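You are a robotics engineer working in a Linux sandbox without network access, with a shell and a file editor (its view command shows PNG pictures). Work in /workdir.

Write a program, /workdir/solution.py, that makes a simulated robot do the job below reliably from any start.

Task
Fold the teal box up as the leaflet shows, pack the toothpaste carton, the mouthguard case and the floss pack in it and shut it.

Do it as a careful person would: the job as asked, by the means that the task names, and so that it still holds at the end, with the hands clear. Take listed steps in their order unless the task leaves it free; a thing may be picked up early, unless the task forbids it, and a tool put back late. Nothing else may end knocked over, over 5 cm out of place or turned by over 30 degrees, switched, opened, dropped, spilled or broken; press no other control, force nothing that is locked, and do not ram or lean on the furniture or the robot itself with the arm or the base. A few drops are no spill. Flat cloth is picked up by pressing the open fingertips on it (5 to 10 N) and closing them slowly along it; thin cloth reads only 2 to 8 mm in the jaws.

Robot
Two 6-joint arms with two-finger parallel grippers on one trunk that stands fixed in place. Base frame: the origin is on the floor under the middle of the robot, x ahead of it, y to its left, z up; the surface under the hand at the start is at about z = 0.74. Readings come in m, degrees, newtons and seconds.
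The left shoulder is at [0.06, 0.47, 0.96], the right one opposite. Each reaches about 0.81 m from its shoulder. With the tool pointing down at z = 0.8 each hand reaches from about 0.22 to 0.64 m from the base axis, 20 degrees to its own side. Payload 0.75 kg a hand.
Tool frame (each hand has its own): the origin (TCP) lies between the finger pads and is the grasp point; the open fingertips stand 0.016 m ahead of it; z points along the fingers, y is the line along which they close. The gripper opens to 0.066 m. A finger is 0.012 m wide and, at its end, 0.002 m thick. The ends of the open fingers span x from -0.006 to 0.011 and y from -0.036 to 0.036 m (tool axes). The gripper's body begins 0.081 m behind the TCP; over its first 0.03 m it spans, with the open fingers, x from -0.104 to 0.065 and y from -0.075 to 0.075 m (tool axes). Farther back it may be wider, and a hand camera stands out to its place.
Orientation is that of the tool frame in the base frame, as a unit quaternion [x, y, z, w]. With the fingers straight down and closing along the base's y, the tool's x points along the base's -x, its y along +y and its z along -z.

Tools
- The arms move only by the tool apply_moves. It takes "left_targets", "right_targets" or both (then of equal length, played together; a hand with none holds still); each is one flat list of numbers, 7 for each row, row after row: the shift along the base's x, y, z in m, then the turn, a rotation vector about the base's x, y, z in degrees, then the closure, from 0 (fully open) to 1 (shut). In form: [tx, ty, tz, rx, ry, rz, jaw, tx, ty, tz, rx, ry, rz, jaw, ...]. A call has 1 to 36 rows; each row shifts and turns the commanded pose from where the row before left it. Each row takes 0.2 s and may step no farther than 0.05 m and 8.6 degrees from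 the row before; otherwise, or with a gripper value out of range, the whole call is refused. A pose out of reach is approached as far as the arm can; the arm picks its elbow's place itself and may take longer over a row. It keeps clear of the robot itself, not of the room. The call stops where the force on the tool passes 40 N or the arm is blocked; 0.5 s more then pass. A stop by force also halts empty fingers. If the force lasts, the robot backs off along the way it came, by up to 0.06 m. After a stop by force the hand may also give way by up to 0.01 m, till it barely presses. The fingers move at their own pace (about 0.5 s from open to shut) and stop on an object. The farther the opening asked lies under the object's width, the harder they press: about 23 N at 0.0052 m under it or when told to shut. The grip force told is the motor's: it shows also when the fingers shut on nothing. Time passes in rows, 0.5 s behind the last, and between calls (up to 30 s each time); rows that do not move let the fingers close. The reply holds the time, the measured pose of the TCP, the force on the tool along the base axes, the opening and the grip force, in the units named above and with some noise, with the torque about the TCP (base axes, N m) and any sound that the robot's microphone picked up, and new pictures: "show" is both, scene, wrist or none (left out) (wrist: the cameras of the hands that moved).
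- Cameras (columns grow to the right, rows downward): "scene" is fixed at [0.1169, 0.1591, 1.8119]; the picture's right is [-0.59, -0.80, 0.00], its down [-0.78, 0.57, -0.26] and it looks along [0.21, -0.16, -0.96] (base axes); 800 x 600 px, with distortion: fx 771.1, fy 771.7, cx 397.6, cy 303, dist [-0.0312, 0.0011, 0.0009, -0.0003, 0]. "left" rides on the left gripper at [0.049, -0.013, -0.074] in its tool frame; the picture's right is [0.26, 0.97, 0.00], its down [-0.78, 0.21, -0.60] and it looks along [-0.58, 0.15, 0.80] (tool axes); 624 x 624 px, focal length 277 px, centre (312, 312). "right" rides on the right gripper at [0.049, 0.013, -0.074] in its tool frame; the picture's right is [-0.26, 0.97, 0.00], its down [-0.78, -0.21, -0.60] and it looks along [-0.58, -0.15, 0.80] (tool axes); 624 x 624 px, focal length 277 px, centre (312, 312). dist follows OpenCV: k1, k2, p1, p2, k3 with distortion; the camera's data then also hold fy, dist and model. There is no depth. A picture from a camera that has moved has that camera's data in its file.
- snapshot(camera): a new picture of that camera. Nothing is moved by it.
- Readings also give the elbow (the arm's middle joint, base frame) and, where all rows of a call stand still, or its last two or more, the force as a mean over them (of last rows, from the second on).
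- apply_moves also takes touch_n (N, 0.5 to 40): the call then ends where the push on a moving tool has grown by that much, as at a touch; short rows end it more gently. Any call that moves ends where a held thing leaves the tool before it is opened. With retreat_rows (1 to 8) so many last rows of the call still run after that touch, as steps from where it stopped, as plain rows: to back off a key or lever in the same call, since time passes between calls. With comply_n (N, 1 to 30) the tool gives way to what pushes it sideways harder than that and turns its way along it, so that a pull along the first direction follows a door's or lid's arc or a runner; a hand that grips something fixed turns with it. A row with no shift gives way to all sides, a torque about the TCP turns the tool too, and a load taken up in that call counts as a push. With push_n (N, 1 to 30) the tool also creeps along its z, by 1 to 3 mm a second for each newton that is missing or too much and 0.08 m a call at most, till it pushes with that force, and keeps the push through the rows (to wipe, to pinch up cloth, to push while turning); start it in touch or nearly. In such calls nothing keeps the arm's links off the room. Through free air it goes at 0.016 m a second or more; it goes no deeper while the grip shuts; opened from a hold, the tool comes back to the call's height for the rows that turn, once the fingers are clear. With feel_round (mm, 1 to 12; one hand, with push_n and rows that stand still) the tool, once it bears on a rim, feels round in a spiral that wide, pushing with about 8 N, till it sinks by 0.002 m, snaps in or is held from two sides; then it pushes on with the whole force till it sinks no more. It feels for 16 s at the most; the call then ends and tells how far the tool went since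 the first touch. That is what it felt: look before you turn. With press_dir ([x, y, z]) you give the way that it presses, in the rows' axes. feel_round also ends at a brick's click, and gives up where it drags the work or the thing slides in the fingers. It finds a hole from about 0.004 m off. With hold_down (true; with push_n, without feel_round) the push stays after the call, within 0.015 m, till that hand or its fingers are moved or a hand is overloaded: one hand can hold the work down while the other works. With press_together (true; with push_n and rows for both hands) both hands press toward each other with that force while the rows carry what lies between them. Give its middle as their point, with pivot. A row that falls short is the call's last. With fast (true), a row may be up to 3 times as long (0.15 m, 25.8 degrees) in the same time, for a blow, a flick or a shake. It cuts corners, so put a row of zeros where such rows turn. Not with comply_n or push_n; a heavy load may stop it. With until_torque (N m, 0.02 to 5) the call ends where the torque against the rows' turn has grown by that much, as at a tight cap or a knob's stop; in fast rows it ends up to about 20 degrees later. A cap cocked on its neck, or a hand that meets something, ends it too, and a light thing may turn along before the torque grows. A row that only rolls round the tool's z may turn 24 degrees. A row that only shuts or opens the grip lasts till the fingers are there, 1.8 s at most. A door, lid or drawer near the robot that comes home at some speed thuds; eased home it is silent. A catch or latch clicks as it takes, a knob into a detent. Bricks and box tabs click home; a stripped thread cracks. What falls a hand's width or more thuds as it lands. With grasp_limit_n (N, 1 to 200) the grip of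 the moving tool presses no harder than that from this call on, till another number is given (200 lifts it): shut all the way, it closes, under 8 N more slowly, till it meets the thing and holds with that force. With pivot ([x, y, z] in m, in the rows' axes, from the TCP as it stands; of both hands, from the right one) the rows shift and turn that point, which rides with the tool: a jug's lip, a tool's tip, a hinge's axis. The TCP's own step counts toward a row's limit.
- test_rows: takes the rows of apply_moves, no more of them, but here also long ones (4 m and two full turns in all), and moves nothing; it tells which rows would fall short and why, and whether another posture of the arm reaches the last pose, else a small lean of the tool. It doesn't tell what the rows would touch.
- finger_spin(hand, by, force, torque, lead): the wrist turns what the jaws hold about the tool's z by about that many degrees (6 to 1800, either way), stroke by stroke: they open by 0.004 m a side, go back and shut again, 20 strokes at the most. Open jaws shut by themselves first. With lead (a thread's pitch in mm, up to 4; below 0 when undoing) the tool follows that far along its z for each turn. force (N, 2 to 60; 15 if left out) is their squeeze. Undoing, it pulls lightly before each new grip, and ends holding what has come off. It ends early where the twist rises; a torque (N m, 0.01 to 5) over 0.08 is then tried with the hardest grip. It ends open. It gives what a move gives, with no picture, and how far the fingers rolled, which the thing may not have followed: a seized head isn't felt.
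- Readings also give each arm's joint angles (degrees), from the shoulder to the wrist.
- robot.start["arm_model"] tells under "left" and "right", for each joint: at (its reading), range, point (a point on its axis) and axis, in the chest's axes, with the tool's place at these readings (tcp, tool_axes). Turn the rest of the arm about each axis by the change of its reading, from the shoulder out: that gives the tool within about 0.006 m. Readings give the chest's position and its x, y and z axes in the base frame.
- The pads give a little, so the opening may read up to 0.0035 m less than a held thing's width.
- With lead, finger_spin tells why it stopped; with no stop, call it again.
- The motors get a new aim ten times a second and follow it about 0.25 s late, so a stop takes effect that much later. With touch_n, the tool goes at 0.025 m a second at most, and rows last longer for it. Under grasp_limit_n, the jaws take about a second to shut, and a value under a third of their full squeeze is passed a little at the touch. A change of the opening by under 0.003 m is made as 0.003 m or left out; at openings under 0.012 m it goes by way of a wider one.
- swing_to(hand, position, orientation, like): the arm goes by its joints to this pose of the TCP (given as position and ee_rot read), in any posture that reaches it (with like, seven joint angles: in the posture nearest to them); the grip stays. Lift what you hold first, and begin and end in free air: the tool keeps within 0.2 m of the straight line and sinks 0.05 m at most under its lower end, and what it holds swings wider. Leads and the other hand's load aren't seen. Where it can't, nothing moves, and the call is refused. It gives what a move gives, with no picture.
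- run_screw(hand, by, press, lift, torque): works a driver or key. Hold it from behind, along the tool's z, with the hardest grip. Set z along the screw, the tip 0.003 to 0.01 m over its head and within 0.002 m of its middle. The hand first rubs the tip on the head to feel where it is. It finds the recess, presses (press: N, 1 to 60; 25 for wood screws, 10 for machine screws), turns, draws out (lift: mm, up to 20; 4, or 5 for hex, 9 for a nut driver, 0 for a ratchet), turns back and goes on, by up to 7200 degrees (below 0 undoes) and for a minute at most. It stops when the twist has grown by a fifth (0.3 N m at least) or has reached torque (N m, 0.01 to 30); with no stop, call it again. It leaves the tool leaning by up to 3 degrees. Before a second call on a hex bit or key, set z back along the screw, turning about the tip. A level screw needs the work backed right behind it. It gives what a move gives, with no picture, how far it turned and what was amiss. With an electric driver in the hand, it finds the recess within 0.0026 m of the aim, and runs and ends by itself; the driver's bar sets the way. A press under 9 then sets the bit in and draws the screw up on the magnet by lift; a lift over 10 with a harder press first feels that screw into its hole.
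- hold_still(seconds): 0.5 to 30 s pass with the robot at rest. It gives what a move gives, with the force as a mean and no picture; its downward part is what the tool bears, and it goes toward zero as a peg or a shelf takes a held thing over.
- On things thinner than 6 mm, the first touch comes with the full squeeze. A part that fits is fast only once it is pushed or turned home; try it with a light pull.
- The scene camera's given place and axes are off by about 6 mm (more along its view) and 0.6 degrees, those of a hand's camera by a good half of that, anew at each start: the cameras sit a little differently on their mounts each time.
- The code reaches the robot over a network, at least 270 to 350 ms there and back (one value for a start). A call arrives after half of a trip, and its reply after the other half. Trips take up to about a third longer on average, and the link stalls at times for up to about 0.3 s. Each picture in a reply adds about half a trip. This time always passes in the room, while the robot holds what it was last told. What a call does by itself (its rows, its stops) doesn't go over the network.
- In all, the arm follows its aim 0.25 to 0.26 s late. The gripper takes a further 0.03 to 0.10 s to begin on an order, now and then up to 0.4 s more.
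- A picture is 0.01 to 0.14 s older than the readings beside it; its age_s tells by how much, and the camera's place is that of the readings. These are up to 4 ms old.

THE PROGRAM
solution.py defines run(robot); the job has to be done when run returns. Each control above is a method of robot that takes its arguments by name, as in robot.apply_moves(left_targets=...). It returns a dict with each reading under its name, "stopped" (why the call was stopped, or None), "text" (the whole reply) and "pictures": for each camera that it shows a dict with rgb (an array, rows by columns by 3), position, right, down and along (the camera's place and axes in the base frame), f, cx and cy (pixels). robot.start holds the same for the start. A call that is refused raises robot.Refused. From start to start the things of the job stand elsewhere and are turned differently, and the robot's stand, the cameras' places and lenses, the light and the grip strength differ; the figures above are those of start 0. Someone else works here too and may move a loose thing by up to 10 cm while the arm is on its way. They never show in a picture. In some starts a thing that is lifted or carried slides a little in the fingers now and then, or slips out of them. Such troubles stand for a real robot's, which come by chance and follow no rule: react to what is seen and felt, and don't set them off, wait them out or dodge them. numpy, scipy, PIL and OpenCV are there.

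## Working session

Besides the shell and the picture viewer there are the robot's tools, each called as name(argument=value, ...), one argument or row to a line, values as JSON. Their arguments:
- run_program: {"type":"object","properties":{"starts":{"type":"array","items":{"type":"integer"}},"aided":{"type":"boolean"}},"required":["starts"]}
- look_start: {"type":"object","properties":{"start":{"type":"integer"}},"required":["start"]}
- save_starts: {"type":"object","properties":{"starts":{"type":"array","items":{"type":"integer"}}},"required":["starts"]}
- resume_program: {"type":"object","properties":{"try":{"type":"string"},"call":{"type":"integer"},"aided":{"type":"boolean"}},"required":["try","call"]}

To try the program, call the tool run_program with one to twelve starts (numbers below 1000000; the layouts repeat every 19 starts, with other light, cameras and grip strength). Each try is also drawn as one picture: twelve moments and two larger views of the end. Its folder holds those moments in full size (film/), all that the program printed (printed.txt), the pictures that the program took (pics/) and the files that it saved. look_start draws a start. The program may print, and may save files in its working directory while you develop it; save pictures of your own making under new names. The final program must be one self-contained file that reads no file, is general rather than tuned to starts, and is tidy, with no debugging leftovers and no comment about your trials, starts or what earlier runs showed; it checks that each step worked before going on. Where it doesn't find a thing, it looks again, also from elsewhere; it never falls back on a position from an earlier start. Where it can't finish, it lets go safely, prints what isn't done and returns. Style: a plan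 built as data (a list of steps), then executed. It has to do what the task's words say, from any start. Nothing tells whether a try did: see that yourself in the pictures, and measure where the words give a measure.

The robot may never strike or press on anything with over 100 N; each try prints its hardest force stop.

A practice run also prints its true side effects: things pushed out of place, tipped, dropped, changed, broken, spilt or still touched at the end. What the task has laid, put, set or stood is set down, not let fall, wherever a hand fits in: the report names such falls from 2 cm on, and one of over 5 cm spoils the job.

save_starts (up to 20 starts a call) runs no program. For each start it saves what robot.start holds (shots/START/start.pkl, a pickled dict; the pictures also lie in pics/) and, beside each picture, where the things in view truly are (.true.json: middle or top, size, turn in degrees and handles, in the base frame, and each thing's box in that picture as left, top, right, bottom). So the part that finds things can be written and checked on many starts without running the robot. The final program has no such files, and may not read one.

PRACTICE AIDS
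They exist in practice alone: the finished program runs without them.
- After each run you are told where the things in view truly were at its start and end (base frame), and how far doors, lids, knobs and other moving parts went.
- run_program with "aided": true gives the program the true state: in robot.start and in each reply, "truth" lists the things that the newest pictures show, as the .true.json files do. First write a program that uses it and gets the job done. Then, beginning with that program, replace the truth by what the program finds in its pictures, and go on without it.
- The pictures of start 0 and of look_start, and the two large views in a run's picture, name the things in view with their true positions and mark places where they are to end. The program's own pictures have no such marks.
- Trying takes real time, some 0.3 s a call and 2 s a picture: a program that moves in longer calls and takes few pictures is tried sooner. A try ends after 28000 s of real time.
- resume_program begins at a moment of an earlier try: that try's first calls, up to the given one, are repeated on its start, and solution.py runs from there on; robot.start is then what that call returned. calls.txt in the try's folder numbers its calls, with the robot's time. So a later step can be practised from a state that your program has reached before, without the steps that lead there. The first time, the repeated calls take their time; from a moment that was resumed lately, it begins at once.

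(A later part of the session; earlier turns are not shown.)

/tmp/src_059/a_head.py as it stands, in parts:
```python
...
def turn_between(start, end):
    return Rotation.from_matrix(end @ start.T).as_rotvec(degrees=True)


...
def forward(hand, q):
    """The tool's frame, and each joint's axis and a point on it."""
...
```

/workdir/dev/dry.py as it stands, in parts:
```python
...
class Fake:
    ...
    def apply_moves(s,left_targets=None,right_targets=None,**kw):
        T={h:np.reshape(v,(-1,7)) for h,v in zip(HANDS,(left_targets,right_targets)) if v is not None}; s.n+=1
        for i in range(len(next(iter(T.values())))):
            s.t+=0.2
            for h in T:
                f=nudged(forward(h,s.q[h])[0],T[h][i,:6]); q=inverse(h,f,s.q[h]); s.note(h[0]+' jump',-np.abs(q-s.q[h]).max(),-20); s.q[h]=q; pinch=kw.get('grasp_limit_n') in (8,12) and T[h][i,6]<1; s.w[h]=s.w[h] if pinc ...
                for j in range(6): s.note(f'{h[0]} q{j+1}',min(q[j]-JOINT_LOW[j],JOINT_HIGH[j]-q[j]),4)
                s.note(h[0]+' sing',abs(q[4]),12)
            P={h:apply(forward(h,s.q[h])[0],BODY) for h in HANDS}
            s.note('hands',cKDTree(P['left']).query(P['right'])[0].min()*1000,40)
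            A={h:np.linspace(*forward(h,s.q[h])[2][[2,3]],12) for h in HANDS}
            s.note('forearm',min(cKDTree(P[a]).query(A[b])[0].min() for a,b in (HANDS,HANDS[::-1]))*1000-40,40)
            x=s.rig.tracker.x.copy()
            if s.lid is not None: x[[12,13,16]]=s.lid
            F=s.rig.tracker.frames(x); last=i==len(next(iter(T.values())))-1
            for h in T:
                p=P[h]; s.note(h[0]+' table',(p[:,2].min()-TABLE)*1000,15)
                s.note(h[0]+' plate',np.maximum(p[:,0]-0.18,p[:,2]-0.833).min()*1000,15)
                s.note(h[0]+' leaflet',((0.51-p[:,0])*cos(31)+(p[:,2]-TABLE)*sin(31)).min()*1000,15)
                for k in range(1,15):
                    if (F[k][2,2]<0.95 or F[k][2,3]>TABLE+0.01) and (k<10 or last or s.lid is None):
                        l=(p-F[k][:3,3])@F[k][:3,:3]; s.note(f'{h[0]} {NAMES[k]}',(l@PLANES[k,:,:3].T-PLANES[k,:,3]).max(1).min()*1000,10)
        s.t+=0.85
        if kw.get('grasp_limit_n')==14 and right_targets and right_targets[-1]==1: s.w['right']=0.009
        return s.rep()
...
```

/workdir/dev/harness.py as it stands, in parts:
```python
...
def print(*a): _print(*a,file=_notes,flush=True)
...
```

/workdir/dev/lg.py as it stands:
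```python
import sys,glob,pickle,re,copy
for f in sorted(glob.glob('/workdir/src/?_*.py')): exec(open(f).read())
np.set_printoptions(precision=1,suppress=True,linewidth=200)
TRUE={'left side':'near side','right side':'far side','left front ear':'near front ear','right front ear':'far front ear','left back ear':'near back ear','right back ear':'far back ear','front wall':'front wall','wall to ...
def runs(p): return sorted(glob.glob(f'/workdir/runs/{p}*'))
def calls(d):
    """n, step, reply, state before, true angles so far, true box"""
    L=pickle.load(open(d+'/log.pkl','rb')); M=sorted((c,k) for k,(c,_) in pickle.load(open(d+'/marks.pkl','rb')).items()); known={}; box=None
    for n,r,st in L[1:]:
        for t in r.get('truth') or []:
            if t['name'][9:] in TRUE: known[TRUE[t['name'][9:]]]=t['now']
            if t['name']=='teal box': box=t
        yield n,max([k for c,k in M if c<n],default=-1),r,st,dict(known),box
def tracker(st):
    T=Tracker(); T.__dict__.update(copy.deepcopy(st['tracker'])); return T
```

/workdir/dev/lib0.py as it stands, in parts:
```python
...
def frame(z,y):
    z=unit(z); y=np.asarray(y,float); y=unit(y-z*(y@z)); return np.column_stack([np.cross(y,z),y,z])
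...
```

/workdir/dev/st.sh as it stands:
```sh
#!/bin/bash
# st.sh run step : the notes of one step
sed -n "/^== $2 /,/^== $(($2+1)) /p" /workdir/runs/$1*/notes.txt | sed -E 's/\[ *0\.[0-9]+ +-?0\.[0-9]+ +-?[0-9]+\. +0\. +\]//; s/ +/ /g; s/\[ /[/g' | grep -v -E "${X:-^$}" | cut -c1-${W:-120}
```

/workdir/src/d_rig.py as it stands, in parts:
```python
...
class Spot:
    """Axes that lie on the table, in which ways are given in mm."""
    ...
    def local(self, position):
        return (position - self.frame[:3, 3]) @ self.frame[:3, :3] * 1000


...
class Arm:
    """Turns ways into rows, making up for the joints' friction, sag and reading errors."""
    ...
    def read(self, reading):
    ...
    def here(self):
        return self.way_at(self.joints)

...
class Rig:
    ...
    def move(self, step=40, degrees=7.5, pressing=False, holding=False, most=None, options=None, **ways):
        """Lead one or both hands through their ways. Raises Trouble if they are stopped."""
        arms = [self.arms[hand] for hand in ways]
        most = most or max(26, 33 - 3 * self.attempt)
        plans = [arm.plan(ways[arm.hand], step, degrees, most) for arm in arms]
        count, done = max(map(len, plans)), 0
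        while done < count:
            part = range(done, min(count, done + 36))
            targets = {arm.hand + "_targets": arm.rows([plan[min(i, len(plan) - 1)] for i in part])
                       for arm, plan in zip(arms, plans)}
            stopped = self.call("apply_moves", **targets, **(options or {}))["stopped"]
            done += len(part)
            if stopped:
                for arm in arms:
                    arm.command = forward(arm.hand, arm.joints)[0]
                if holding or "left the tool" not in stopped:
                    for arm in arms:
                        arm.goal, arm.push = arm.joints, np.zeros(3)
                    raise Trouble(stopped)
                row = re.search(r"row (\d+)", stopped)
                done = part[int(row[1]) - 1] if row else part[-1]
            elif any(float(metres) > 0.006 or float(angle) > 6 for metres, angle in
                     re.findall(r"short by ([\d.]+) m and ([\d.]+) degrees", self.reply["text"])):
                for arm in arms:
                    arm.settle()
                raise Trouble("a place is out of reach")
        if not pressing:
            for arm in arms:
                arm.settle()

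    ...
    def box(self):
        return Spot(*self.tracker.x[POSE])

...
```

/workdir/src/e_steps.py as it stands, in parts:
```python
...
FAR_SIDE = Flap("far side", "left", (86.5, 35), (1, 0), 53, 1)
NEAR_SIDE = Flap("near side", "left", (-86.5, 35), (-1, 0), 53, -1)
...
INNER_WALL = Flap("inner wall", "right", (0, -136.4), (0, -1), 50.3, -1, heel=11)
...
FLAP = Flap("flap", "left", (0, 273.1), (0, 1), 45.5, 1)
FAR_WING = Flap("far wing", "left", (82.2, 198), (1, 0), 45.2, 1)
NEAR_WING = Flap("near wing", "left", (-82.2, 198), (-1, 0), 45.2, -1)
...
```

```bash
cd /workdir && X='see | rest ' W=105 dev/st.sh 060_start123 12 | grep -v STOP | tail -16; X='see | rest ' W=105 dev/st.sh 060_start122 5 | grep -v STOP | head -24
```

```text
 787 w 54.4 P17/8 2:54/6 8:53/6 11:52/6 14:52/7 17:51/6 24:50/7 33:48/6 42:43/2 nw=61
 801 w 43.3 P17/8 2:37/3 8:28/6 11:25/3 14:25/3 17:25/2 nw=86
 805 crept 
 833 sweep 66/0 46/0 27/2 9/6 7/11 10/4 6/0 nw=127
 848 sweep 65/0 45/0 30/0 17/0 8/4 nw=141
 852 measured near wing 84.0 nw=80
 852 TROUBLE the near wing does not stand up ['fold_up'] 
 862 measured near wing 84.0 
 879 sweep 64/0 47/0 30/0 17/0 5/14 nw=144
 883 measured near wing 81.0 nw=83
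 883 TROUBLE the near wing does not stand up ['fold_up'] 
 893 measured near wing 82.0 
 910 sweep 64/0 45/0 30/0 17/0 8/4 nw=143
 914 measured near wing 80.0 nw=84
 914 TROUBLE the near wing does not stand up ['fold_up'] 
FAILED
== 5 fold the near side up call 186 t=None
 209 w 61.0 P20/12 2:61/10 8:60/10 11:60/9 14:60/9 17:60/10 24:43/0 ns=6
210 REACH row 1 (row 1: the arm can't take that pose from this posture; short by 0.0 m and 3.0 degrees)
 219 w 59.2 P17/8 2:43/0 
 229 w 43.0 P17/8 2:40/0 
 239 w 42.6 P17/8 2:43/0 
 249 TROUBLE the card is not under the fingers ['fold_up', 'stand_up', 'sweep'] 
 263 measured near side 3.0 
 280 w 61.0 P17/8 2:61/8 8:60/6 11:60/6 14:60/5 17:59/9 24:59/6 33:57/5 42:41/0 ns=21
 297 w 59.0 P17/8 2:59/8 8:58/5 11:57/9 14:56/7 17:56/4 24:53/7 33:49/5 42:44/6 ns=67
 301 crept 
 330 sweep 65/0 45/3 27/3 9/2 4/10 7/1 6/0 ns=128
 346 sweep 65/0 45/0 30/0 17/0 5/3 ns=133
 350 measured near side 60.0 ns=77
 350 TROUBLE the near side does not stand up ['fold_up'] 
 360 measured near side 66.0 
 377 sweep 65/0 44/0 29/0 17/0 9/8 ns=141 nfe=-9 nbe=-9
 381 measured near side 62.0 ns=82 nfe=-0 nbe=-0
 381 TROUBLE the near side does not stand up ['fold_up'] 
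 391 measured near side 49.0 
 401 w 42.6 P14/8 2:39/0 
 411 w 41.8 P14/8 2:40/0 
 421 w 39.8 P14/8 2:40/0 
 431 w 39.8 P14/8 2:40/0 
```

```bash
cd /workdir && cat > dev/hl.py <<'E'
"""hl.py run step a b : heel's place relative to the true box (zeroed at last hand look)"""
import sys
exec(open('/workdir/dev/lg.py').read())
FL={4:FAR_SIDE,5:NEAR_SIDE,8:INNER_WALL,10:FLAP,11:FAR_WING,12:NEAR_WING}
f=FL[int(sys.argv[2])]; h=f.hand; off=np.zeros(3); out=[]; prev=None
for n,s,r,st,k,b in calls(runs(sys.argv[1])[0]):
    true=np.array([*b['centre'][:2],b['yaw']]) if b else None
    if prev==h: off=st['tracker']['x'][:3]-true; x0=st['tracker']['x'].copy()
    prev=r['args'][1].get('camera')
    if int(sys.argv[3])<=n<=int(sys.argv[4]) and h+'_position' in r:
        T=tracker(st); T.x[17:]=x0[17:]; A=Arm(h,T,r); here=A.here(); box=Spot(*(true+off))
        heel=box.local(here.position-f.closing*here.rotation[:,1]*(A.width/2+2.5)/1000)
        o=np.array([*f.outward,0]); tilt=np.degrees(np.arcsin(here.rotation[:,2]@box.frame[:3,:3]@o))
        out.append(f"{n}: b{-(heel-[*f.point,0])@o-2.5:.0f} z{heel[2]:.0f} t{tilt:.0f} w{A.width:.0f} P{-st['arms'][h]['push'][2]:.0f} F{np.linalg.norm(A.force):.0f} x{true[0]*1000:.0f} a{k.get(f.name,0):.0f}")
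print(' | '.join(out))
E
python3 dev/hl.py 060_start123 12 900 910; echo; python3 dev/hl.py 060_start122 5 335 346; echo; grep -h -A30 '^== 11 ' runs/060_start123/notes.txt | grep sweep | tail -1;  python3 dev/hl.py 060_start122 5 205 229; echo; sed -n '/^== 5 /,$p' runs/060_start122/notes.txt | grep 'see ' | sed -n '1,30p' | cut -c1-60 | tr '\n' ';' | sed -E 's/ +/ /g' | cut -c1-900
```

```text
900: b29 z2 t3 w64 P8 F21 x409 a83 | 901: b30 z2 t15 w64 P13 F22 x409 a83 | 902: b30 z1 t21 w62 P11 F32 x412 a83 | 903: b29 z1 t20 w45 P11 F17 x410 a86 | 904: b29 z0 t35 w43 P7 F26 x412 a99 | 905: b25 z1 t36 w30 P7 F17 x412 a110 | 906: b24 z0 t42 w28 P7 F26 x415 a117 | 907: b16 z0 t42 w17 P7 F8 x416 a125 | 908: b18 z-0 t42 w17 P7 F24 x419 a124 | 909: b15 z2 t42 w8 P7 F23 x419 a142 | 910: b15 z1 t42 w8 P7 F21 x419 a143

335: b26 z0 t3 w66 P8 F21 x423 a72 | 336: b26 z0 t3 w65 P8 F26 x423 a72 | 337: b26 z-1 t15 w65 P15 F25 x423 a72 | 338: b26 z-1 t21 w64 P15 F35 x426 a72 | 339: b25 z-1 t21 w45 P15 F23 x425 a83 | 340: b25 z-2 t36 w43 P12 F36 x425 a97 | 341: b23 z-2 t36 w30 P12 F24 x425 a110 | 342: b23 z-2 t43 w29 P7 F29 x429 a115 | 343: b16 z-2 t43 w17 P7 F20 x432 a123 | 344: b16 z-2 t43 w18 P7 F22 x436 a122 | 345: b8 z-0 t43 w5 P7 F10 x441 a133 | 346: b8 z-1 t43 w5 P7 F10 x441 a133

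  848 sweep 65/0 45/0 30/0 17/0 8/4 [ 0.42  -0.044 -3.     0.   ] nw=141
205: b8 z2 t11 w60 P19 F37 x394 a16 | 206: b8 z2 t14 w60 P19 F38 x394 a19 | 207: b8 z1 t18 w60 P19 F35 x394 a23 | 208: b8 z1 t24 w43 P18 F21 x393 a6 | 209: b8 z1 t24 w42 P18 F22 x393 a6 | 210: b8 z2 t24 w45 P18 F6 x393 a6 | 211: b6 z6 t23 w46 P-0 F18 x392 a6 | 213: b4 z6 t-1 w66 P-0 F17 x392 a6 | 214: b9 z7 t-6 w66 P4 F34 x392 a6 | 215: b9 z4 t-4 w66 P4 F24 x392 a6 | 216: b9 z3 t-3 w66 P17 F35 x392 a6 | 217: b6 z3 t-3 w59 P17 F2 x390 a6 | 218: b-9 z4 t1 w43 P17 F9 x396 a7 | 219: b-13 z5 t1 w40 P17 F9 x399 a6 | 220: b-12 z5 t1 w43 P17 F2 x399 a6 | 221: b-8 z26 t-0 w46 P-0 F9 x399 a6 | 223: b6 z32 t-3 w66 P-0 F15 x399 a6 | 224: b18 z22 t-7 w66 P4 F14 x399 a6 | 225: b20 z20 t-4 w66 P4 F14 x399 a6 | 226: b18 z9 t-3 w66 P17 F6 x398 a3 | 227: b5 z8 t-3 w43 P17 F7 x399 a3 | 228: b4 z6 t1 w40 P17 F14 x398 a5 | 229: b4 z6 t1 w40 P17 F14 x398 a5

 188 see left 0.96 d[-0.9 -0.6 0.3] ffe=-0(-5) fbe=-0(-5); 194 see scene 0.99 d[-0.9 -0.1 0. ] fbe=-0(-5); 196 see left 0.99 d[-1.2 -0.1 0. ] fbe=-0(-5); 198 see left 1.00 d[-1.4 -0.2 0. ] fbe=-0(-5); 212 see scene 0.99 d[-1.3 0.1 -0.2] fbe=-0(-5); 222 see scene 0.99 d[-1.4 0.8 -0.1] fbe=-0(-5); 232 see scene 0.99 d[-0.8 0.3 -0.3] fbe=-0(-5); 242 see scene 0.98 d[-0.2 1. -0.2] fbe=-0(-5); 254 see scene 0.98 d[-0.4 0.8 -0.2] fbe=-0(-5); 300 see scene 0.99 d[ 2.6 5.4 -0.3] ns=56(37); 333 see scene 0.97 d[0. 1.1 0.3] ns=72(75); 350 see scene 0.97 d[-0.2 1.1 0.2] ns=77(75) nfe=0(-5) n; 351 see scene 0.98 d[-0.1 1.1 0.1] nfe=0(-5) nbe=0(-5); 353 see left 0.86 d[-0.1 1.2 0.1] nfe=0(-5) nbe=0(-5); 359 see scene 0.99 d[-0.6 1.2 0.4] nfe=0(-5) nbe=0(-5); 360 see scene 0.99 d[-0.5 1.3 0.4] nfe=0(-5) nbe=0(-5); 362 see left 0.98 d[-0.5 1.3 0.4] nfe=0(-5); 364 see left 0.82 d[-0.5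 1.3 0.5] nfe=0(-5)
```

```bash
cd /workdir && python3 - <<'E'
exec(open('/workdir/dev/lg.py').read())
for n,s,r,st,k,b in calls(runs('060_start122')[0]):
    if 207<=n<=221 and 'left_position' in r:
        a=st['arms']['left']; c=r['args'][1]; A=Arm('left',tracker(st),r)
        print(n,'q',A.joints.round(),'cmd-meas',((a['command'][:3,3]-r['left_position'])*1000).round(),turn_between(forward('left',A.joints)[0][:3,:3],a['command'][:3,:3]).round(),'F',np.round(r['left_contact_force']),len(c.get('left_targets',[]))//7,(r['stopped'] or '')[:30])
    if n==210: print(r['text'].split('\n')[-1][:400])
E
grep -c REACH runs/060*/notes.txt | cut -d: -f2 | tr '\n' ' '
```

```text
207 q [-48.  34. 102. -16.  55.  50.] cmd-meas [ -0.   8. -14.] [2. 1. 0.] F [-11.   9.  32.] 2 
208 q [-45.  38.  97. -19.  62.  55.] cmd-meas [-5.  5. -9.] [2. 1. 0.] F [-5.  6. 20.] 3 
209 q [-45.  38.  97. -19.  62.  55.] cmd-meas [-5.  5. -9.] [ 2.  1. -0.] F [-3.  4. 22.] 0 
210 q [-45.  38.  97. -19.  62.  54.] cmd-meas [ -3.   6. -10.] [ 1.  1. -0.] F [-3.  4.  2.] 1 
chest axes: [[1.0, 0.0, 0.0001], [0.0, 1.0, 0.0], [-0.0001, 0.0, 1.0]]
211 q [-45.  35. 100. -21.  59.  56.] cmd-meas [ 4. -4. 18.] [ 1.  0. -0.] F [ 12. -11.  -8.] 4 
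213 q [-57.  27. 116.   1.  33.  31.] cmd-meas [ 3. -4. 17.] [1. 0. 0.] F [  8. -12.  -8.] 6 
214 q [-58.  27. 117.   9.  31.  24.] cmd-meas [10.  2. -3.] [2. 1. 2.] F [-18.  16.  24.] 6 
215 q [-57.  28. 116.   5.  32.  28.] cmd-meas [ 3.  1. -2.] [2. 2. 2.] F [-11.  12.  18.] 1 
216 q [-57.  28. 116.   4.  32.  29.] cmd-meas [ -2.   9. -15.] [4. 3. 1.] F [-9.  9. 33.] 2 
217 q [-57.  28. 116.   3.  32.  29.] cmd-meas [ -0.   9. -15.] [4. 2. 1.] F [ 0. -2.  1.] 1 stopped in row 1 (left hand): 
218 q [-55.  28. 115.  -3.  35.  36.] cmd-meas [  1.   8. -16.] [4. 3. 1.] F [-6.  7.  3.] 3 
219 q [-55.  28. 115.  -3.  35.  36.] cmd-meas [  0.   8. -16.] [4. 3. 1.] F [-4.  7.  3.] 0 
220 q [-55.  28. 115.  -3.  35.  36.] cmd-meas [  1.   8. -16.] [4. 3. 1.] F [-2. -0.  0.] 1 
221 q [-56.  24. 115.  -2.  36.  35.] cmd-meas [ 3.  2. -3.] [2. 1. 1.] F [-0.  1. -9.] 5 
3 0 0 2 0 0 0 0 2 0 0 1 
```

```bash
cd /workdir && python3 - <<'E'
exec(open('/workdir/dev/lg.py').read())
import collections
seen=collections.Counter()
for d in runs('060'):
    prev=None
    for n,s,r,st,k,b in calls(d):
        c,a=r['args']; t=r['text']
        if 'out of reach' in t and 'short by 0.0 m' in t: print(d[-3:],n,s,list(a),prev,t[t.index('out of reach')-20:][:130].replace('\n',' '))
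        if r.get('stopped'): seen[(c,'grip' if 'grasp_limit_n' in a else 'move','left the tool' in r['stopped'])]+=1
        prev=c
print(seen)
E
```

```text
117 214 4 ['left_targets', 'grasp_limit_n'] hold_still 2, 1.174] left hand out of reach, approached as far as the arm can: row 1 (row 1: the arm can't take that pose from this posture; 
117 262 4 ['left_targets', 'grasp_limit_n'] hold_still 1, 1.171] left hand out of reach, approached as far as the arm can: row 1 (row 1: the arm can't take that pose from this posture; 
122 88 4 ['left_targets', 'grasp_limit_n'] hold_still 8, 1.158] left hand out of reach, approached as far as the arm can: row 1 (row 1: the arm can't take that pose from this posture; 
122 210 5 ['left_targets', 'grasp_limit_n'] hold_still , 1.1609] left hand out of reach, approached as far as the arm can: row 1 (row 1: the arm can't take that pose from this posture; 
131 206 4 ['left_targets', 'grasp_limit_n'] hold_still 9, 1.163] left hand out of reach, approached as far as the arm can: row 1 (row 1: the arm can't take that pose from this posture; 
Counter({('apply_moves', 'move', True): 37, ('apply_moves', 'move', False): 22, ('apply_moves', 'grip', True): 3, ('apply_moves', 'grip', False): 1})
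```

```bash
cd /workdir && wc -l src/*.py dev/*.py dev/*.sh && cat src/a_head.py src/b_box.py
```

```text
   127 src/a_head.py
    92 src/b_box.py
   299 src/c_track.py
   113 src/c_work.py
   265 src/d_rig.py
   542 src/e_steps.py
   143 src/e_things.py
    53 src/f_plan.py
     6 dev/an.py
   114 dev/arm.py
    59 dev/base0.py
    10 dev/build.py
    12 dev/c.py
    19 dev/cal1.py
    32 dev/cal2.py
    27 dev/cal3.py
    23 dev/cal4.py
     8 dev/cl.py
    84 dev/dry.py
     8 dev/f.py
    19 dev/fing.py
    55 dev/fing2.py
    66 dev/fit0.py
    10 dev/fr.py
    19 dev/fr2.py
    76 dev/harness.py
    15 dev/hl.py
    18 dev/it0.py
    17 dev/it1.py
    15 dev/it2.py
    12 dev/it3.py
    13 dev/it4.py
    24 dev/kin.py
    15 dev/lg.py
   322 dev/lib0.py
    18 dev/lv.py
    59 dev/model.py
    15 dev/mont.py
    26 dev/ov.py
    23 dev/p1.py
    20 dev/p2.py
    27 dev/p3.py
    16 dev/p4.py
    18 dev/p5.py
    21 dev/p6.py
    23 dev/p7.py
    37 dev/p8.py
    40 dev/p9.py
    16 dev/pic.py
    27 dev/rect0.py
    13 dev/sc1.py
    16 dev/sc2.py
    25 dev/stiff.py
     9 dev/sub.py
    20 dev/t1.py
    13 dev/t2.py
    21 dev/t3.py
    25 dev/t4.py
    21 dev/t5.py
    10 dev/t6.py
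     9 dev/t7.py
    17 dev/tk.py
    16 dev/top.py
    14 dev/w1.py
     5 dev/m.sh
     4 dev/n.sh
     4 dev/s.sh
     3 dev/st.sh
  3363 total
"""Fold the teal mailer box, pack the three things in it and shut it.

The box is tracked as a chain of hinged panels in the pictures of all three cameras. The same
filter learns how far each hand truly is from where its motors say it is.

Box axes (mm): X points away from the robot, Y toward the lid, Z up from the table.
"""
import re
from dataclasses import dataclass, field

import cv2
import numpy as np
from scipy.ndimage import map_coordinates
from scipy.spatial.transform import Rotation

TABLE = 0.74
HANDS = ("left", "right")
EX, EY, EZ = np.eye(3)


class Trouble(Exception):
    """A step did not work out."""


# ---------------------------------------------------------------- geometry

def unit(v):
    v = np.asarray(v, float)
    return v / np.maximum(np.linalg.norm(v, axis=-1, keepdims=True), 1e-12)


def sin(degrees):
    return np.sin(np.radians(degrees))


def cos(degrees):
    return np.cos(np.radians(degrees))


def wrap(degrees):
    return (degrees + 180) % 360 - 180


def turn(vector):
    """Rotation matrix of a rotation vector in degrees."""
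    return Rotation.from_rotvec(np.asarray(vector, float), degrees=True).as_matrix()


def turn_between(start, end):
    return Rotation.from_matrix(end @ start.T).as_rotvec(degrees=True)


def axes(z, y):
    """Tool orientation with the fingers along z, closing along y."""
    z = unit(z)
    y = unit(np.asarray(y, float) - z * (z @ y))
    return np.column_stack([np.cross(y, z), y, z])


def placed(rotation, position):
    frame = np.eye(4)
    frame[:3, :3], frame[:3, 3] = rotation, position
    return frame


def apply(frame, points):
    return np.asarray(points, float) @ frame[:3, :3].T + frame[:3, 3]


def nudged(frame, change):
    """The frame shifted by change[:3] (m) and turned about its origin by change[3:] (degrees)."""
    return placed(turn(change[3:]) @ frame[:3, :3], frame[:3, 3] + change[:3])


# ---------------------------------------------------------------- the arms

SHOULDER = {"left": np.array([0.06, 0.47, 0.96]), "right": np.array([0.06, -0.47, 0.96])}
JOINT_SIGN = {"left": np.array([-1, 1, 1, -1, 1, -1]), "right": np.ones(6)}
UPPER_ARM, FOREARM, WRIST_TO_TCP = np.array([0.05955, 0, 0.3]), 0.3, 0.2
JOINT_LOW = np.array([-172, -60, 35, -170, -100, -170])
JOINT_HIGH = np.array([172, 68, 174, 170, 120, 170])
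FINGERTIP = np.array([0.0039, 0, 0.016])
OPEN = 66.0
MOUNT = {"left": placed(turn([-31.16, -23.97, 72.43]), [0.0488, -0.0127, -0.0743]),
         "right": placed(turn([-25.67, -33.36, 100.80]), [0.0488, 0.0127, -0.0743])}


def forward(hand, q):
    """The tool's frame, and each joint's axis and a point on it."""
    base = turn(EZ * q[0])
    upper = base @ turn(EY * q[1])
    fore = upper @ turn(EY * q[2])
    rolled = fore @ turn(EZ * q[3])
    tool = rolled @ turn(EY * q[4]) @ turn(EZ * q[5])
    elbow = SHOULDER[hand] + upper @ UPPER_ARM
    wrist = elbow + fore[:, 2] * FOREARM
    joint_axes = np.array([EZ, base[:, 1], base[:, 1], fore[:, 2], rolled[:, 1], tool[:, 2]])
    points = np.array([SHOULDER[hand], SHOULDER[hand], elbow, wrist, wrist, wrist])
    return placed(tool, wrist + tool[:, 2] * WRIST_TO_TCP), joint_axes, points


def inverse(hand, tool, near):
    """The joint angles for a tool frame that lie nearest to the given ones."""
    reach = tool[:3, 3] - tool[:3, 2] * WRIST_TO_TCP - SHOULDER[hand]
    length, crank = np.linalg.norm(UPPER_ARM), np.arctan2(UPPER_ARM[0], UPPER_ARM[2])
    bend = np.arccos(np.clip((reach @ reach - length ** 2 - FOREARM ** 2) / (2 * length * FOREARM), -1, 1))
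    lift = (np.arctan2(np.hypot(*reach[:2]), reach[2])
            - np.arctan2(FOREARM * np.sin(bend), length + FOREARM * np.cos(bend)))
    arm = np.degrees([np.arctan2(reach[1], reach[0]), lift - crank, bend + crank])
    rest = (turn(EZ * arm[0]) @ turn(EY * (arm[1] + arm[2]))).T @ tool[:3, :3]
    options = []
    for s in (1, -1):
        wrist = np.degrees([np.arctan2(s * rest[1, 2], s * rest[0, 2]),
                            s * np.arccos(np.clip(rest[2, 2], -1, 1)),
                            np.arctan2(s * rest[2, 1], -s * rest[2, 0])])
        options.append(np.r_[arm, near[3:] + wrap(wrist - near[3:])])
    return min(options, key=lambda q: np.abs(q - near).sum())


def gravity_torques(hand, q):
    tool, joint_axes, points = forward(hand, q)
    shoulder, elbow, wrist = points[[0, 2, 3]]
    masses = [(0.8, 0.3 * shoulder + 0.7 * elbow, 1), (0.75, (elbow + wrist) / 2, 2),
              (0.85, wrist + tool[:3, :3] @ [-0.015, 0, 0.09], 5)]
    return sum(9.81 * mass * np.cross(centre - points, joint_axes)[:, 2] * (np.arange(6) <= last)
               for mass, centre, last in masses)


# ---------------------------------------------------------------- the box

def mirrored(outline, sx=-1, sy=1):
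    points = [(sx * x, sy * y) for x, y in outline]
    return points if sx * sy > 0 else points[::-1]


def symmetric(right_half):
    return right_half + mirrored(right_half)


HALF_CARD = 1.5
SIDE = [(86.5, -73.3), (139.5, -73.3), (139.5, 73.3), (86.5, 73.3)]
EAR = [(88.6, 73.3), (137.6, 73.3), (137.6, 112.4), (127.8, 132.4), (89.6, 132.4)]
WING = [(82.2, 134.7), (89.8, 137.1), (99.6, 142.5), (108.9, 153), (118.3, 167.4), (127.4, 185.2),
        (127.4, 249.2), (82.2, 266.1)]

# name: parent, a point on the crease, the crease's axis, the outline in the flat blank (anticlockwise)
PANELS = {
    "floor": (None, (0, 0), (0, 0), symmetric([(86.5, -76.5), (86.5, 76.5)])),
    "near side": ("floor", (-86.5, 0), (0, 1), mirrored(SIDE)),
    "far side": ("floor", (86.5, 0), (0, -1), SIDE),
    "near front ear": ("near side", (0, -73.3), (-1, 0), mirrored(EAR, -1, -1)),
    "far front ear": ("far side", (0, -73.3), (-1, 0), mirrored(EAR, 1, -1)),
    "near back ear": ("near side", (0, 73.3), (1, 0), mirrored(EAR)),
    "far back ear": ("far side", (0, 73.3), (1, 0), EAR),
    "front wall": ("floor", (0, -76.5), (-1, 0), symmetric([(86.5, -129.6), (86.5, -76.5)])),
    "wall top": ("front wall", (0, -129.6), (-1, 0), symmetric([(83.5, -136.4), (83.5, -129.6)])),
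    "inner wall": ("wall top", (0, -136.4), (-1, 0), symmetric([(81, -186.7), (83.5, -136.4)])),
    "back wall": ("floor", (0, 76.5), (1, 0), symmetric([(86.5, 76.5), (86.5, 129.6)])),
    "lid": ("back wall", (0, 129.6), (1, 0), symmetric([(82.2, 129.6), (82.2, 273.1)])),
    "near wing": ("lid", (-82.2, 0), (0, 1), mirrored(WING)),
    "far wing": ("lid", (82.2, 0), (0, -1), WING),
    "flap": ("lid", (0, 273.1), (1, 0), symmetric([(77, 273.1), (65.3, 318.6)])),
}
NAMES = list(PANELS)
PARENT = [NAMES.index(PANELS[name][0] or name) for name in NAMES]
CREASE_POINT = np.array([(*PANELS[name][1], 0) for name in NAMES]) / 1000
CREASE_AXIS = np.array([(*PANELS[name][2], 0) for name in NAMES], float)


def panel_frames(pose, angles):
    """Each panel's frame for a pose (x, y, yaw) and the crease angles in the order of NAMES[1:]."""
    frames = [placed(turn(EZ * pose[2]), [pose[0], pose[1], TABLE + HALF_CARD / 1000])]
    for i, rotation in enumerate(turn(CREASE_AXIS[1:] * np.asarray(angles)[:, None]), 1):
        frames.append(frames[PARENT[i]] @ placed(rotation, CREASE_POINT[i] - rotation @ CREASE_POINT[i]))
    return np.array(frames)


def survey_panels():
    """The panels as bounding planes, as points along their rims, and which creases carry them."""
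    planes, cut, rims = [], [], []
    carried = np.eye(len(NAMES), dtype=bool)
    for i, name in enumerate(NAMES):
        carried[i] |= carried[PARENT[i]]
        creases = [k for k in range(1, len(NAMES)) if i in (k, PARENT[k])]
        corners = np.array([(x, y, 0) for x, y in PANELS[name][3]]) / 1000
        bounds = [(*EZ, HALF_CARD / 1000, False), (*-EZ, HALF_CARD / 1000, False)]
        for a, b in zip(corners, np.roll(corners, -1, 0)):
            along = unit(b - a)
            out = np.cross(along, EZ)
            folded = any(np.abs(np.cross([a, b] - CREASE_POINT[k], CREASE_AXIS[k])).max() < 1e-4 for k in creases)
            bounds.append((*out, out @ a, not folded))
            count = int(max(1, np.linalg.norm(b - a) // 0.004))
            for point in a + np.outer((np.arange(count) + 0.5) / count, b - a):
                on_tab = point[1] < -0.186 and 0.028 < abs(point[0]) < 0.066
                rims += [(i, *(point + side * EZ * HALF_CARD / 1000), *along) for side in (1, -1) if not on_tab]
        bounds = np.array(bounds + bounds[:1] * (10 - len(bounds)))
        planes.append(bounds[:, :4])
        cut.append(bounds[:, 4] > 0)
    rims = np.array(rims)
    return np.array(planes), np.array(cut), rims[:, 0].astype(int), rims[:, 1:4], rims[:, 4:], carried


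PLANES, CUT_EDGE, RIM_PANEL, RIM_POINT, RIM_ALONG, CARRIED_BY = survey_panels()


def cast_rays(frames, eye, targets):
    """Where rays from the eye first meet the card (1 is at the target), and whether it is teal there."""
    normals = np.einsum("pij,pkj->kpi", frames[:, :3, :3], PLANES[..., :3])
    gaps = PLANES[..., 3].T + np.einsum("kpi,pi->kp", normals, frames[:, :3, 3] - eye)
    rates = (normals @ (targets - eye).T).astype(np.float32)
    rates[rates == 0] = 1e-9
    crossings = gaps[..., None].astype(np.float32) / rates
    entries = np.where(rates < 0, crossings, 0)
    entry, leave = entries.max(0), np.where(rates > 0, crossings, np.inf).min(0)
    entry[entry >= leave] = np.inf
    panel, ray = entry.argmin(0), np.arange(len(targets))
    face = entries[:, panel, ray].argmax(0)
    return entry[panel, ray], np.isfinite(entry[panel, ray]) & ~CUT_EDGE[panel, face]
```

```bash
cd /workdir && cat src/d_rig.py
```

```text
# ---------------------------------------------------------------- moving

DEAD_BAND = np.array([0.15, 1.05, 0.37, 0.12, 0.2, 0.1])
SAG = np.array([0, 0.18, 0.03, 0.3, 0.15, 0])
STIFFNESS = np.array([2.8, 2.85, 5.3, 2.2, 4.0, 1.0])
DOWN = axes(-EZ, EY)


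@dataclass
class Way:
    """A place for the middle of the fingertips, the tool's axes, the opening (mm) and the push (N) there."""
    position: np.ndarray
    rotation: np.ndarray
    opening: float = None
    push: np.ndarray = field(default_factory=lambda: np.zeros(3))


class Spot:
    """Axes that lie on the table, in which ways are given in mm."""

    def __init__(self, x, y, yaw):
        self.pose = np.array([x, y, yaw])
        self.frame = placed(turn(EZ * yaw), [x, y, TABLE])

    def __call__(self, point, rotation, opening=None, push=(0, 0, 0)):
        yaw = self.frame[:3, :3]
        return Way(apply(self.frame, np.divide(point, 1000)), yaw @ rotation, opening, yaw @ push)

    def local(self, position):
        return (position - self.frame[:3, 3]) @ self.frame[:3, :3] * 1000


def closure(opening):
    return float(np.clip(1 - opening / OPEN, 0, 1))


def row_between(start, end):
    """The shift and turn from one frame to another, and how many rows they take."""
    row = np.r_[end[:3, 3] - start[:3, 3], turn_between(start[:3, :3], end[:3, :3])]
    return row, max(1, np.linalg.norm(row[:3]) / 0.0495, np.linalg.norm(row[3:]) / 8.5)


class Arm:
    """Turns ways into rows, making up for the joints' friction, sag and reading errors."""

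    def __init__(self, hand, tracker, reading):
        self.hand, self.tracker, self.slack, self.rise = hand, tracker, np.zeros(6), 0
        self.read(reading)
        self.settle()
        self.opening = self.width

    def read(self, reading):
        joints = np.array(reading[self.hand + "_joint angles"])[[0, 1, 3, 4, 5, 6]] * JOINT_SIGN[self.hand]
        tool, joint_axes, points = forward(self.hand, joints)
        slopes = np.cross(joint_axes, tool[:3, 3] - points)
        miss = reading[self.hand + "_position"] - tool[:3, 3]
        self.joints = joints + np.degrees(slopes @ np.linalg.solve(slopes.T @ slopes + 0.01 * np.eye(3), miss))
        self.tracker.arm_moved(self.hand, self.joints)
        self.width = self.tracker.width[self.hand] = reading[self.hand + "_grip_width"] * 1000
        self.squeeze = reading[self.hand + "_finger_force"]
        self.force = np.array(reading[self.hand + "_contact_force"])

    def command_for(self, joints, push):
        tool, joint_axes, points = forward(self.hand, joints)
        wind_up = np.cross(joint_axes, apply(tool, FINGERTIP) - points) @ push / STIFFNESS
        return forward(self.hand, joints + wind_up + self.slack - SAG * gravity_torques(self.hand, joints))[0]

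    def push_for(self, shift):
        """The push on the fingertips that makes the joints give by this much."""
        tool, joint_axes, points = forward(self.hand, self.joints)
        levers = np.cross(joint_axes, apply(tool, FINGERTIP) - points)
        return np.linalg.solve(levers.T @ (levers * np.radians(1 / STIFFNESS)[:, None]), shift)

    def bearable(self, push, most):
        """The push, cut back so that the force which the robot reads, friction included, stays under most."""
        tool, joint_axes, points = forward(self.hand, self.goal)
        slopes = np.hstack([np.cross(joint_axes, tool[:3, 3] - points), joint_axes])
        friction = np.linalg.lstsq(slopes, STIFFNESS * self.slack, rcond=0.02)[0][:3]
        return next((part * push for part in np.linspace(1, 0.45, 12)
                     if np.linalg.norm(part * push + friction) <= most), 0.45 * push)

    def settle(self):
        """Take the arm's present place as the one that its command stands for."""
        self.goal, self.push, self.rise = self.joints, np.zeros(3), 0
        self.command = self.command_for(self.goal, self.push)

    def way_at(self, joints):
        tool = self.tracker.tool(self.hand, joints)
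        return Way(apply(tool, FINGERTIP) - self.rise * EZ, tool[:3, :3])

    def here(self):
        return self.way_at(self.joints)

    def joints_for(self, way, near):
        error, shift = self.tracker.x[JOINTS[self.hand]], self.tracker.x[SHIFT[self.hand]]
        tool = placed(way.rotation, way.position + self.rise * EZ - way.rotation @ FINGERTIP - shift)
        return inverse(self.hand, tool, near + error) - error

    def posture(self, way):
        """The joint angles for a way with the forearm and the hand least rolled."""
        return self.joints_for(way, np.array([0, 0, 90, 0, 60, 0.0]))

    def plan(self, ways, step, degrees, most):
        """The commanded frames and openings, one for each row, that lead through the ways."""
        frames, openings, start = [self.command], [self.opening], self.way_at(self.goal)
        for way in ways:
            push, opening = self.push, self.opening
            widening = 0 if way.opening is None else way.opening - opening
            shift, swing = way.position - start.position, turn_between(start.rotation, way.rotation)
            count = int(np.ceil(max(1, np.linalg.norm(shift) * 1000 / step, np.linalg.norm(swing) / degrees,
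                                    abs(widening) / step, np.linalg.norm(way.push - push) / 7) - 1e-6))
            for part in np.arange(1, count + 1) / count:
                between = Way(start.position + shift * part, turn(swing * part) @ start.rotation)
                joints = self.joints_for(between, self.goal)
                self.slack = np.clip(self.slack + 10 * (joints - self.goal), -DEAD_BAND, DEAD_BAND)
                self.goal, self.opening = joints, opening + widening * part
                self.push = self.bearable(push + (way.push - push) * part, most)
                command = self.command_for(joints, self.push)
                repeats = int(np.ceil(row_between(frames[-1], command)[1]))
                frames += [command] * repeats
                openings += [self.opening] * repeats
            start = way
        # The fingers follow their orders a row sooner than the arm does.
        return list(zip(frames[1:] + frames[-1:] * int(openings[-1] != openings[-2]), openings))

    def rows(self, plan):
        rows = []
        for command, opening in plan:
            row, lengths = row_between(self.command, command)
            self.command = nudged(self.command, row / lengths)
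            rows += [*map(float, row / lengths), closure(opening)]
        return rows


class Rig:
    """The robot with its cameras."""

    PARKED = {"left": (0.27, 0.55, 1.03), "right": (0.27, -0.5, 1.03)}

    def __init__(self, robot):
        self.robot, self.tracker = robot, Tracker()
        self.arms = {hand: Arm(hand, self.tracker, robot.start) for hand in HANDS}
        self.reply, self.seen, self.clicks, self.places, self.attempt = robot.start, None, 0, {}, 0

    def call(self, control, **arguments):
        self.reply = getattr(self.robot, control)(**arguments)
        self.clicks += str(self.reply.get("heard")).count("click")
        if "left_position" in self.reply:
            for arm in self.arms.values():
                arm.read(self.reply)
        return self.reply

    def move(self, step=40, degrees=7.5, pressing=False, holding=False, most=None, options=None, **ways):
        """Lead one or both hands through their ways. Raises Trouble if they are stopped."""
        arms = [self.arms[hand] for hand in ways]
        most = most or max(26, 33 - 3 * self.attempt)
        plans = [arm.plan(ways[arm.hand], step, degrees, most) for arm in arms]
        count, done = max(map(len, plans)), 0
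        while done < count:
            part = range(done, min(count, done + 36))
            targets = {arm.hand + "_targets": arm.rows([plan[min(i, len(plan) - 1)] for i in part])
                       for arm, plan in zip(arms, plans)}
            stopped = self.call("apply_moves", **targets, **(options or {}))["stopped"]
            done += len(part)
            if stopped:
                for arm in arms:
                    arm.command = forward(arm.hand, arm.joints)[0]
                if holding or "left the tool" not in stopped:
                    for arm in arms:
                        arm.goal, arm.push = arm.joints, np.zeros(3)
                    raise Trouble(stopped)
                row = re.search(r"row (\d+)", stopped)
                done = part[int(row[1]) - 1] if row else part[-1]
            elif any(float(metres) > 0.006 or float(angle) > 6 for metres, angle in
                     re.findall(r"short by ([\d.]+) m and ([\d.]+) degrees", self.reply["text"])):
                for arm in arms:
                    arm.settle()
                raise Trouble("a place is out of reach")
        if not pressing:
            for arm in arms:
                arm.settle()

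    def press(self, **ways):
        """Bear down with each way's push, finding the true height of what lies under the fingers by feel."""
        for _ in range(5):
            self.move(step=4, pressing=True, **{hand: [way] for hand, way in ways.items()})
            misses = {hand: self.arms[hand].here().position[2] - way.position[2] for hand, way in ways.items()}
            note(self, "press " + " ".join(f"{m*1000:.1f}/{self.arms[h].force[2]:.0f}" for h, m in misses.items()))
            if max(map(abs, misses.values())) < 0.0015:
                return
            for hand, miss in misses.items():
                self.arms[hand].rise += miss
        raise Trouble("the card is not under the fingers")

    def lead(self, hand, way, most=12):
        """Go to a way against the card's spring, pushing as much harder as it takes."""
        arm = self.arms[hand]
        push = arm.push
        for _ in range(3):
            self.move(step=10, degrees=5, pressing=True, **{hand: [Way(way.position, way.rotation, way.opening, push)]})
            lag = way.position - arm.here().position
            if np.linalg.norm(lag) < 0.004:
                return
            push = push + 0.7 * arm.push_for(lag)
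            push = push * min(1, most / np.linalg.norm(push))

    def bear(self, hand):
        """Push on where the hand is, as hard as the robot's force limit lets it."""
        arm = self.arms[hand]
        way = arm.way_at(arm.goal)
        for _ in range(4):
            spare = 36.5 - np.linalg.norm(arm.force)
            if spare < 2.5:
                return
            way.push = arm.push + unit(arm.push) * 0.75 * min(spare, 12)
            self.move(pressing=True, most=np.inf, **{hand: [way]})

    def follow(self, steps, **manner):
        """Like move, for a list of steps that each give a way for every moving hand."""
        self.move(**{hand: [step[hand] for step in steps] for hand in steps[0]}, **manner)

    def grip(self, hand, opening, limit=200):
        """Move the fingers alone."""
        self.arms[hand].opening = opening
        self.call("apply_moves", **{hand + "_targets": [0] * 6 + [closure(opening)]}, grasp_limit_n=limit)

    def wait(self, seconds):
        self.call("hold_still", seconds=seconds)

    def picture(self, camera):
        return Picture(camera, self.call("snapshot", camera=camera)["pictures"][camera])

    def look(self, camera):
        self.seen = self.picture(camera)
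        return self.tracker.update(self.seen)

    def check(self, camera):
        if self.look(camera) < 0.6:
            raise Trouble("the box is not where it was")

    def box(self):
        return Spot(*self.tracker.x[POSE])

    def travel(self, **ways):
        """Go to a way over the top of everything on the table."""
        routes = {}
        for hand, way in ways.items():
            here = self.arms[hand].here()
            height = max(TABLE + 0.12, (self.tracker.rim()[:, 2].max() + 0.04) * (hand == "left"))
            up, over = (np.r_[w.position[:2], max(w.position[2], height)] for w in (here, way))
            routes[hand] = [Way(up, here.rotation), Way(over, way.rotation, way.opening), way]
            roll = self.arms[hand].posture(way)[5] - self.arms[hand].joints[5]
            if np.linalg.norm(turn_between(here.rotation, way.rotation)) > 140 or abs(roll) > 170:
                routes[hand].insert(1, Way((up + over) / 2, DOWN))
        self.move(**routes)

    def park(self, *hands):
        """Clear the scene camera's view."""
        ways = {hand: Way(np.array(self.PARKED[hand]), axes(-EZ, EX if hand == "left" else -EX)) for hand in hands}
        away = {hand: way for hand, way in ways.items()
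                if np.linalg.norm(self.arms[hand].here().position - way.position) > 0.03}
        if away:
            self.travel(**away)
```

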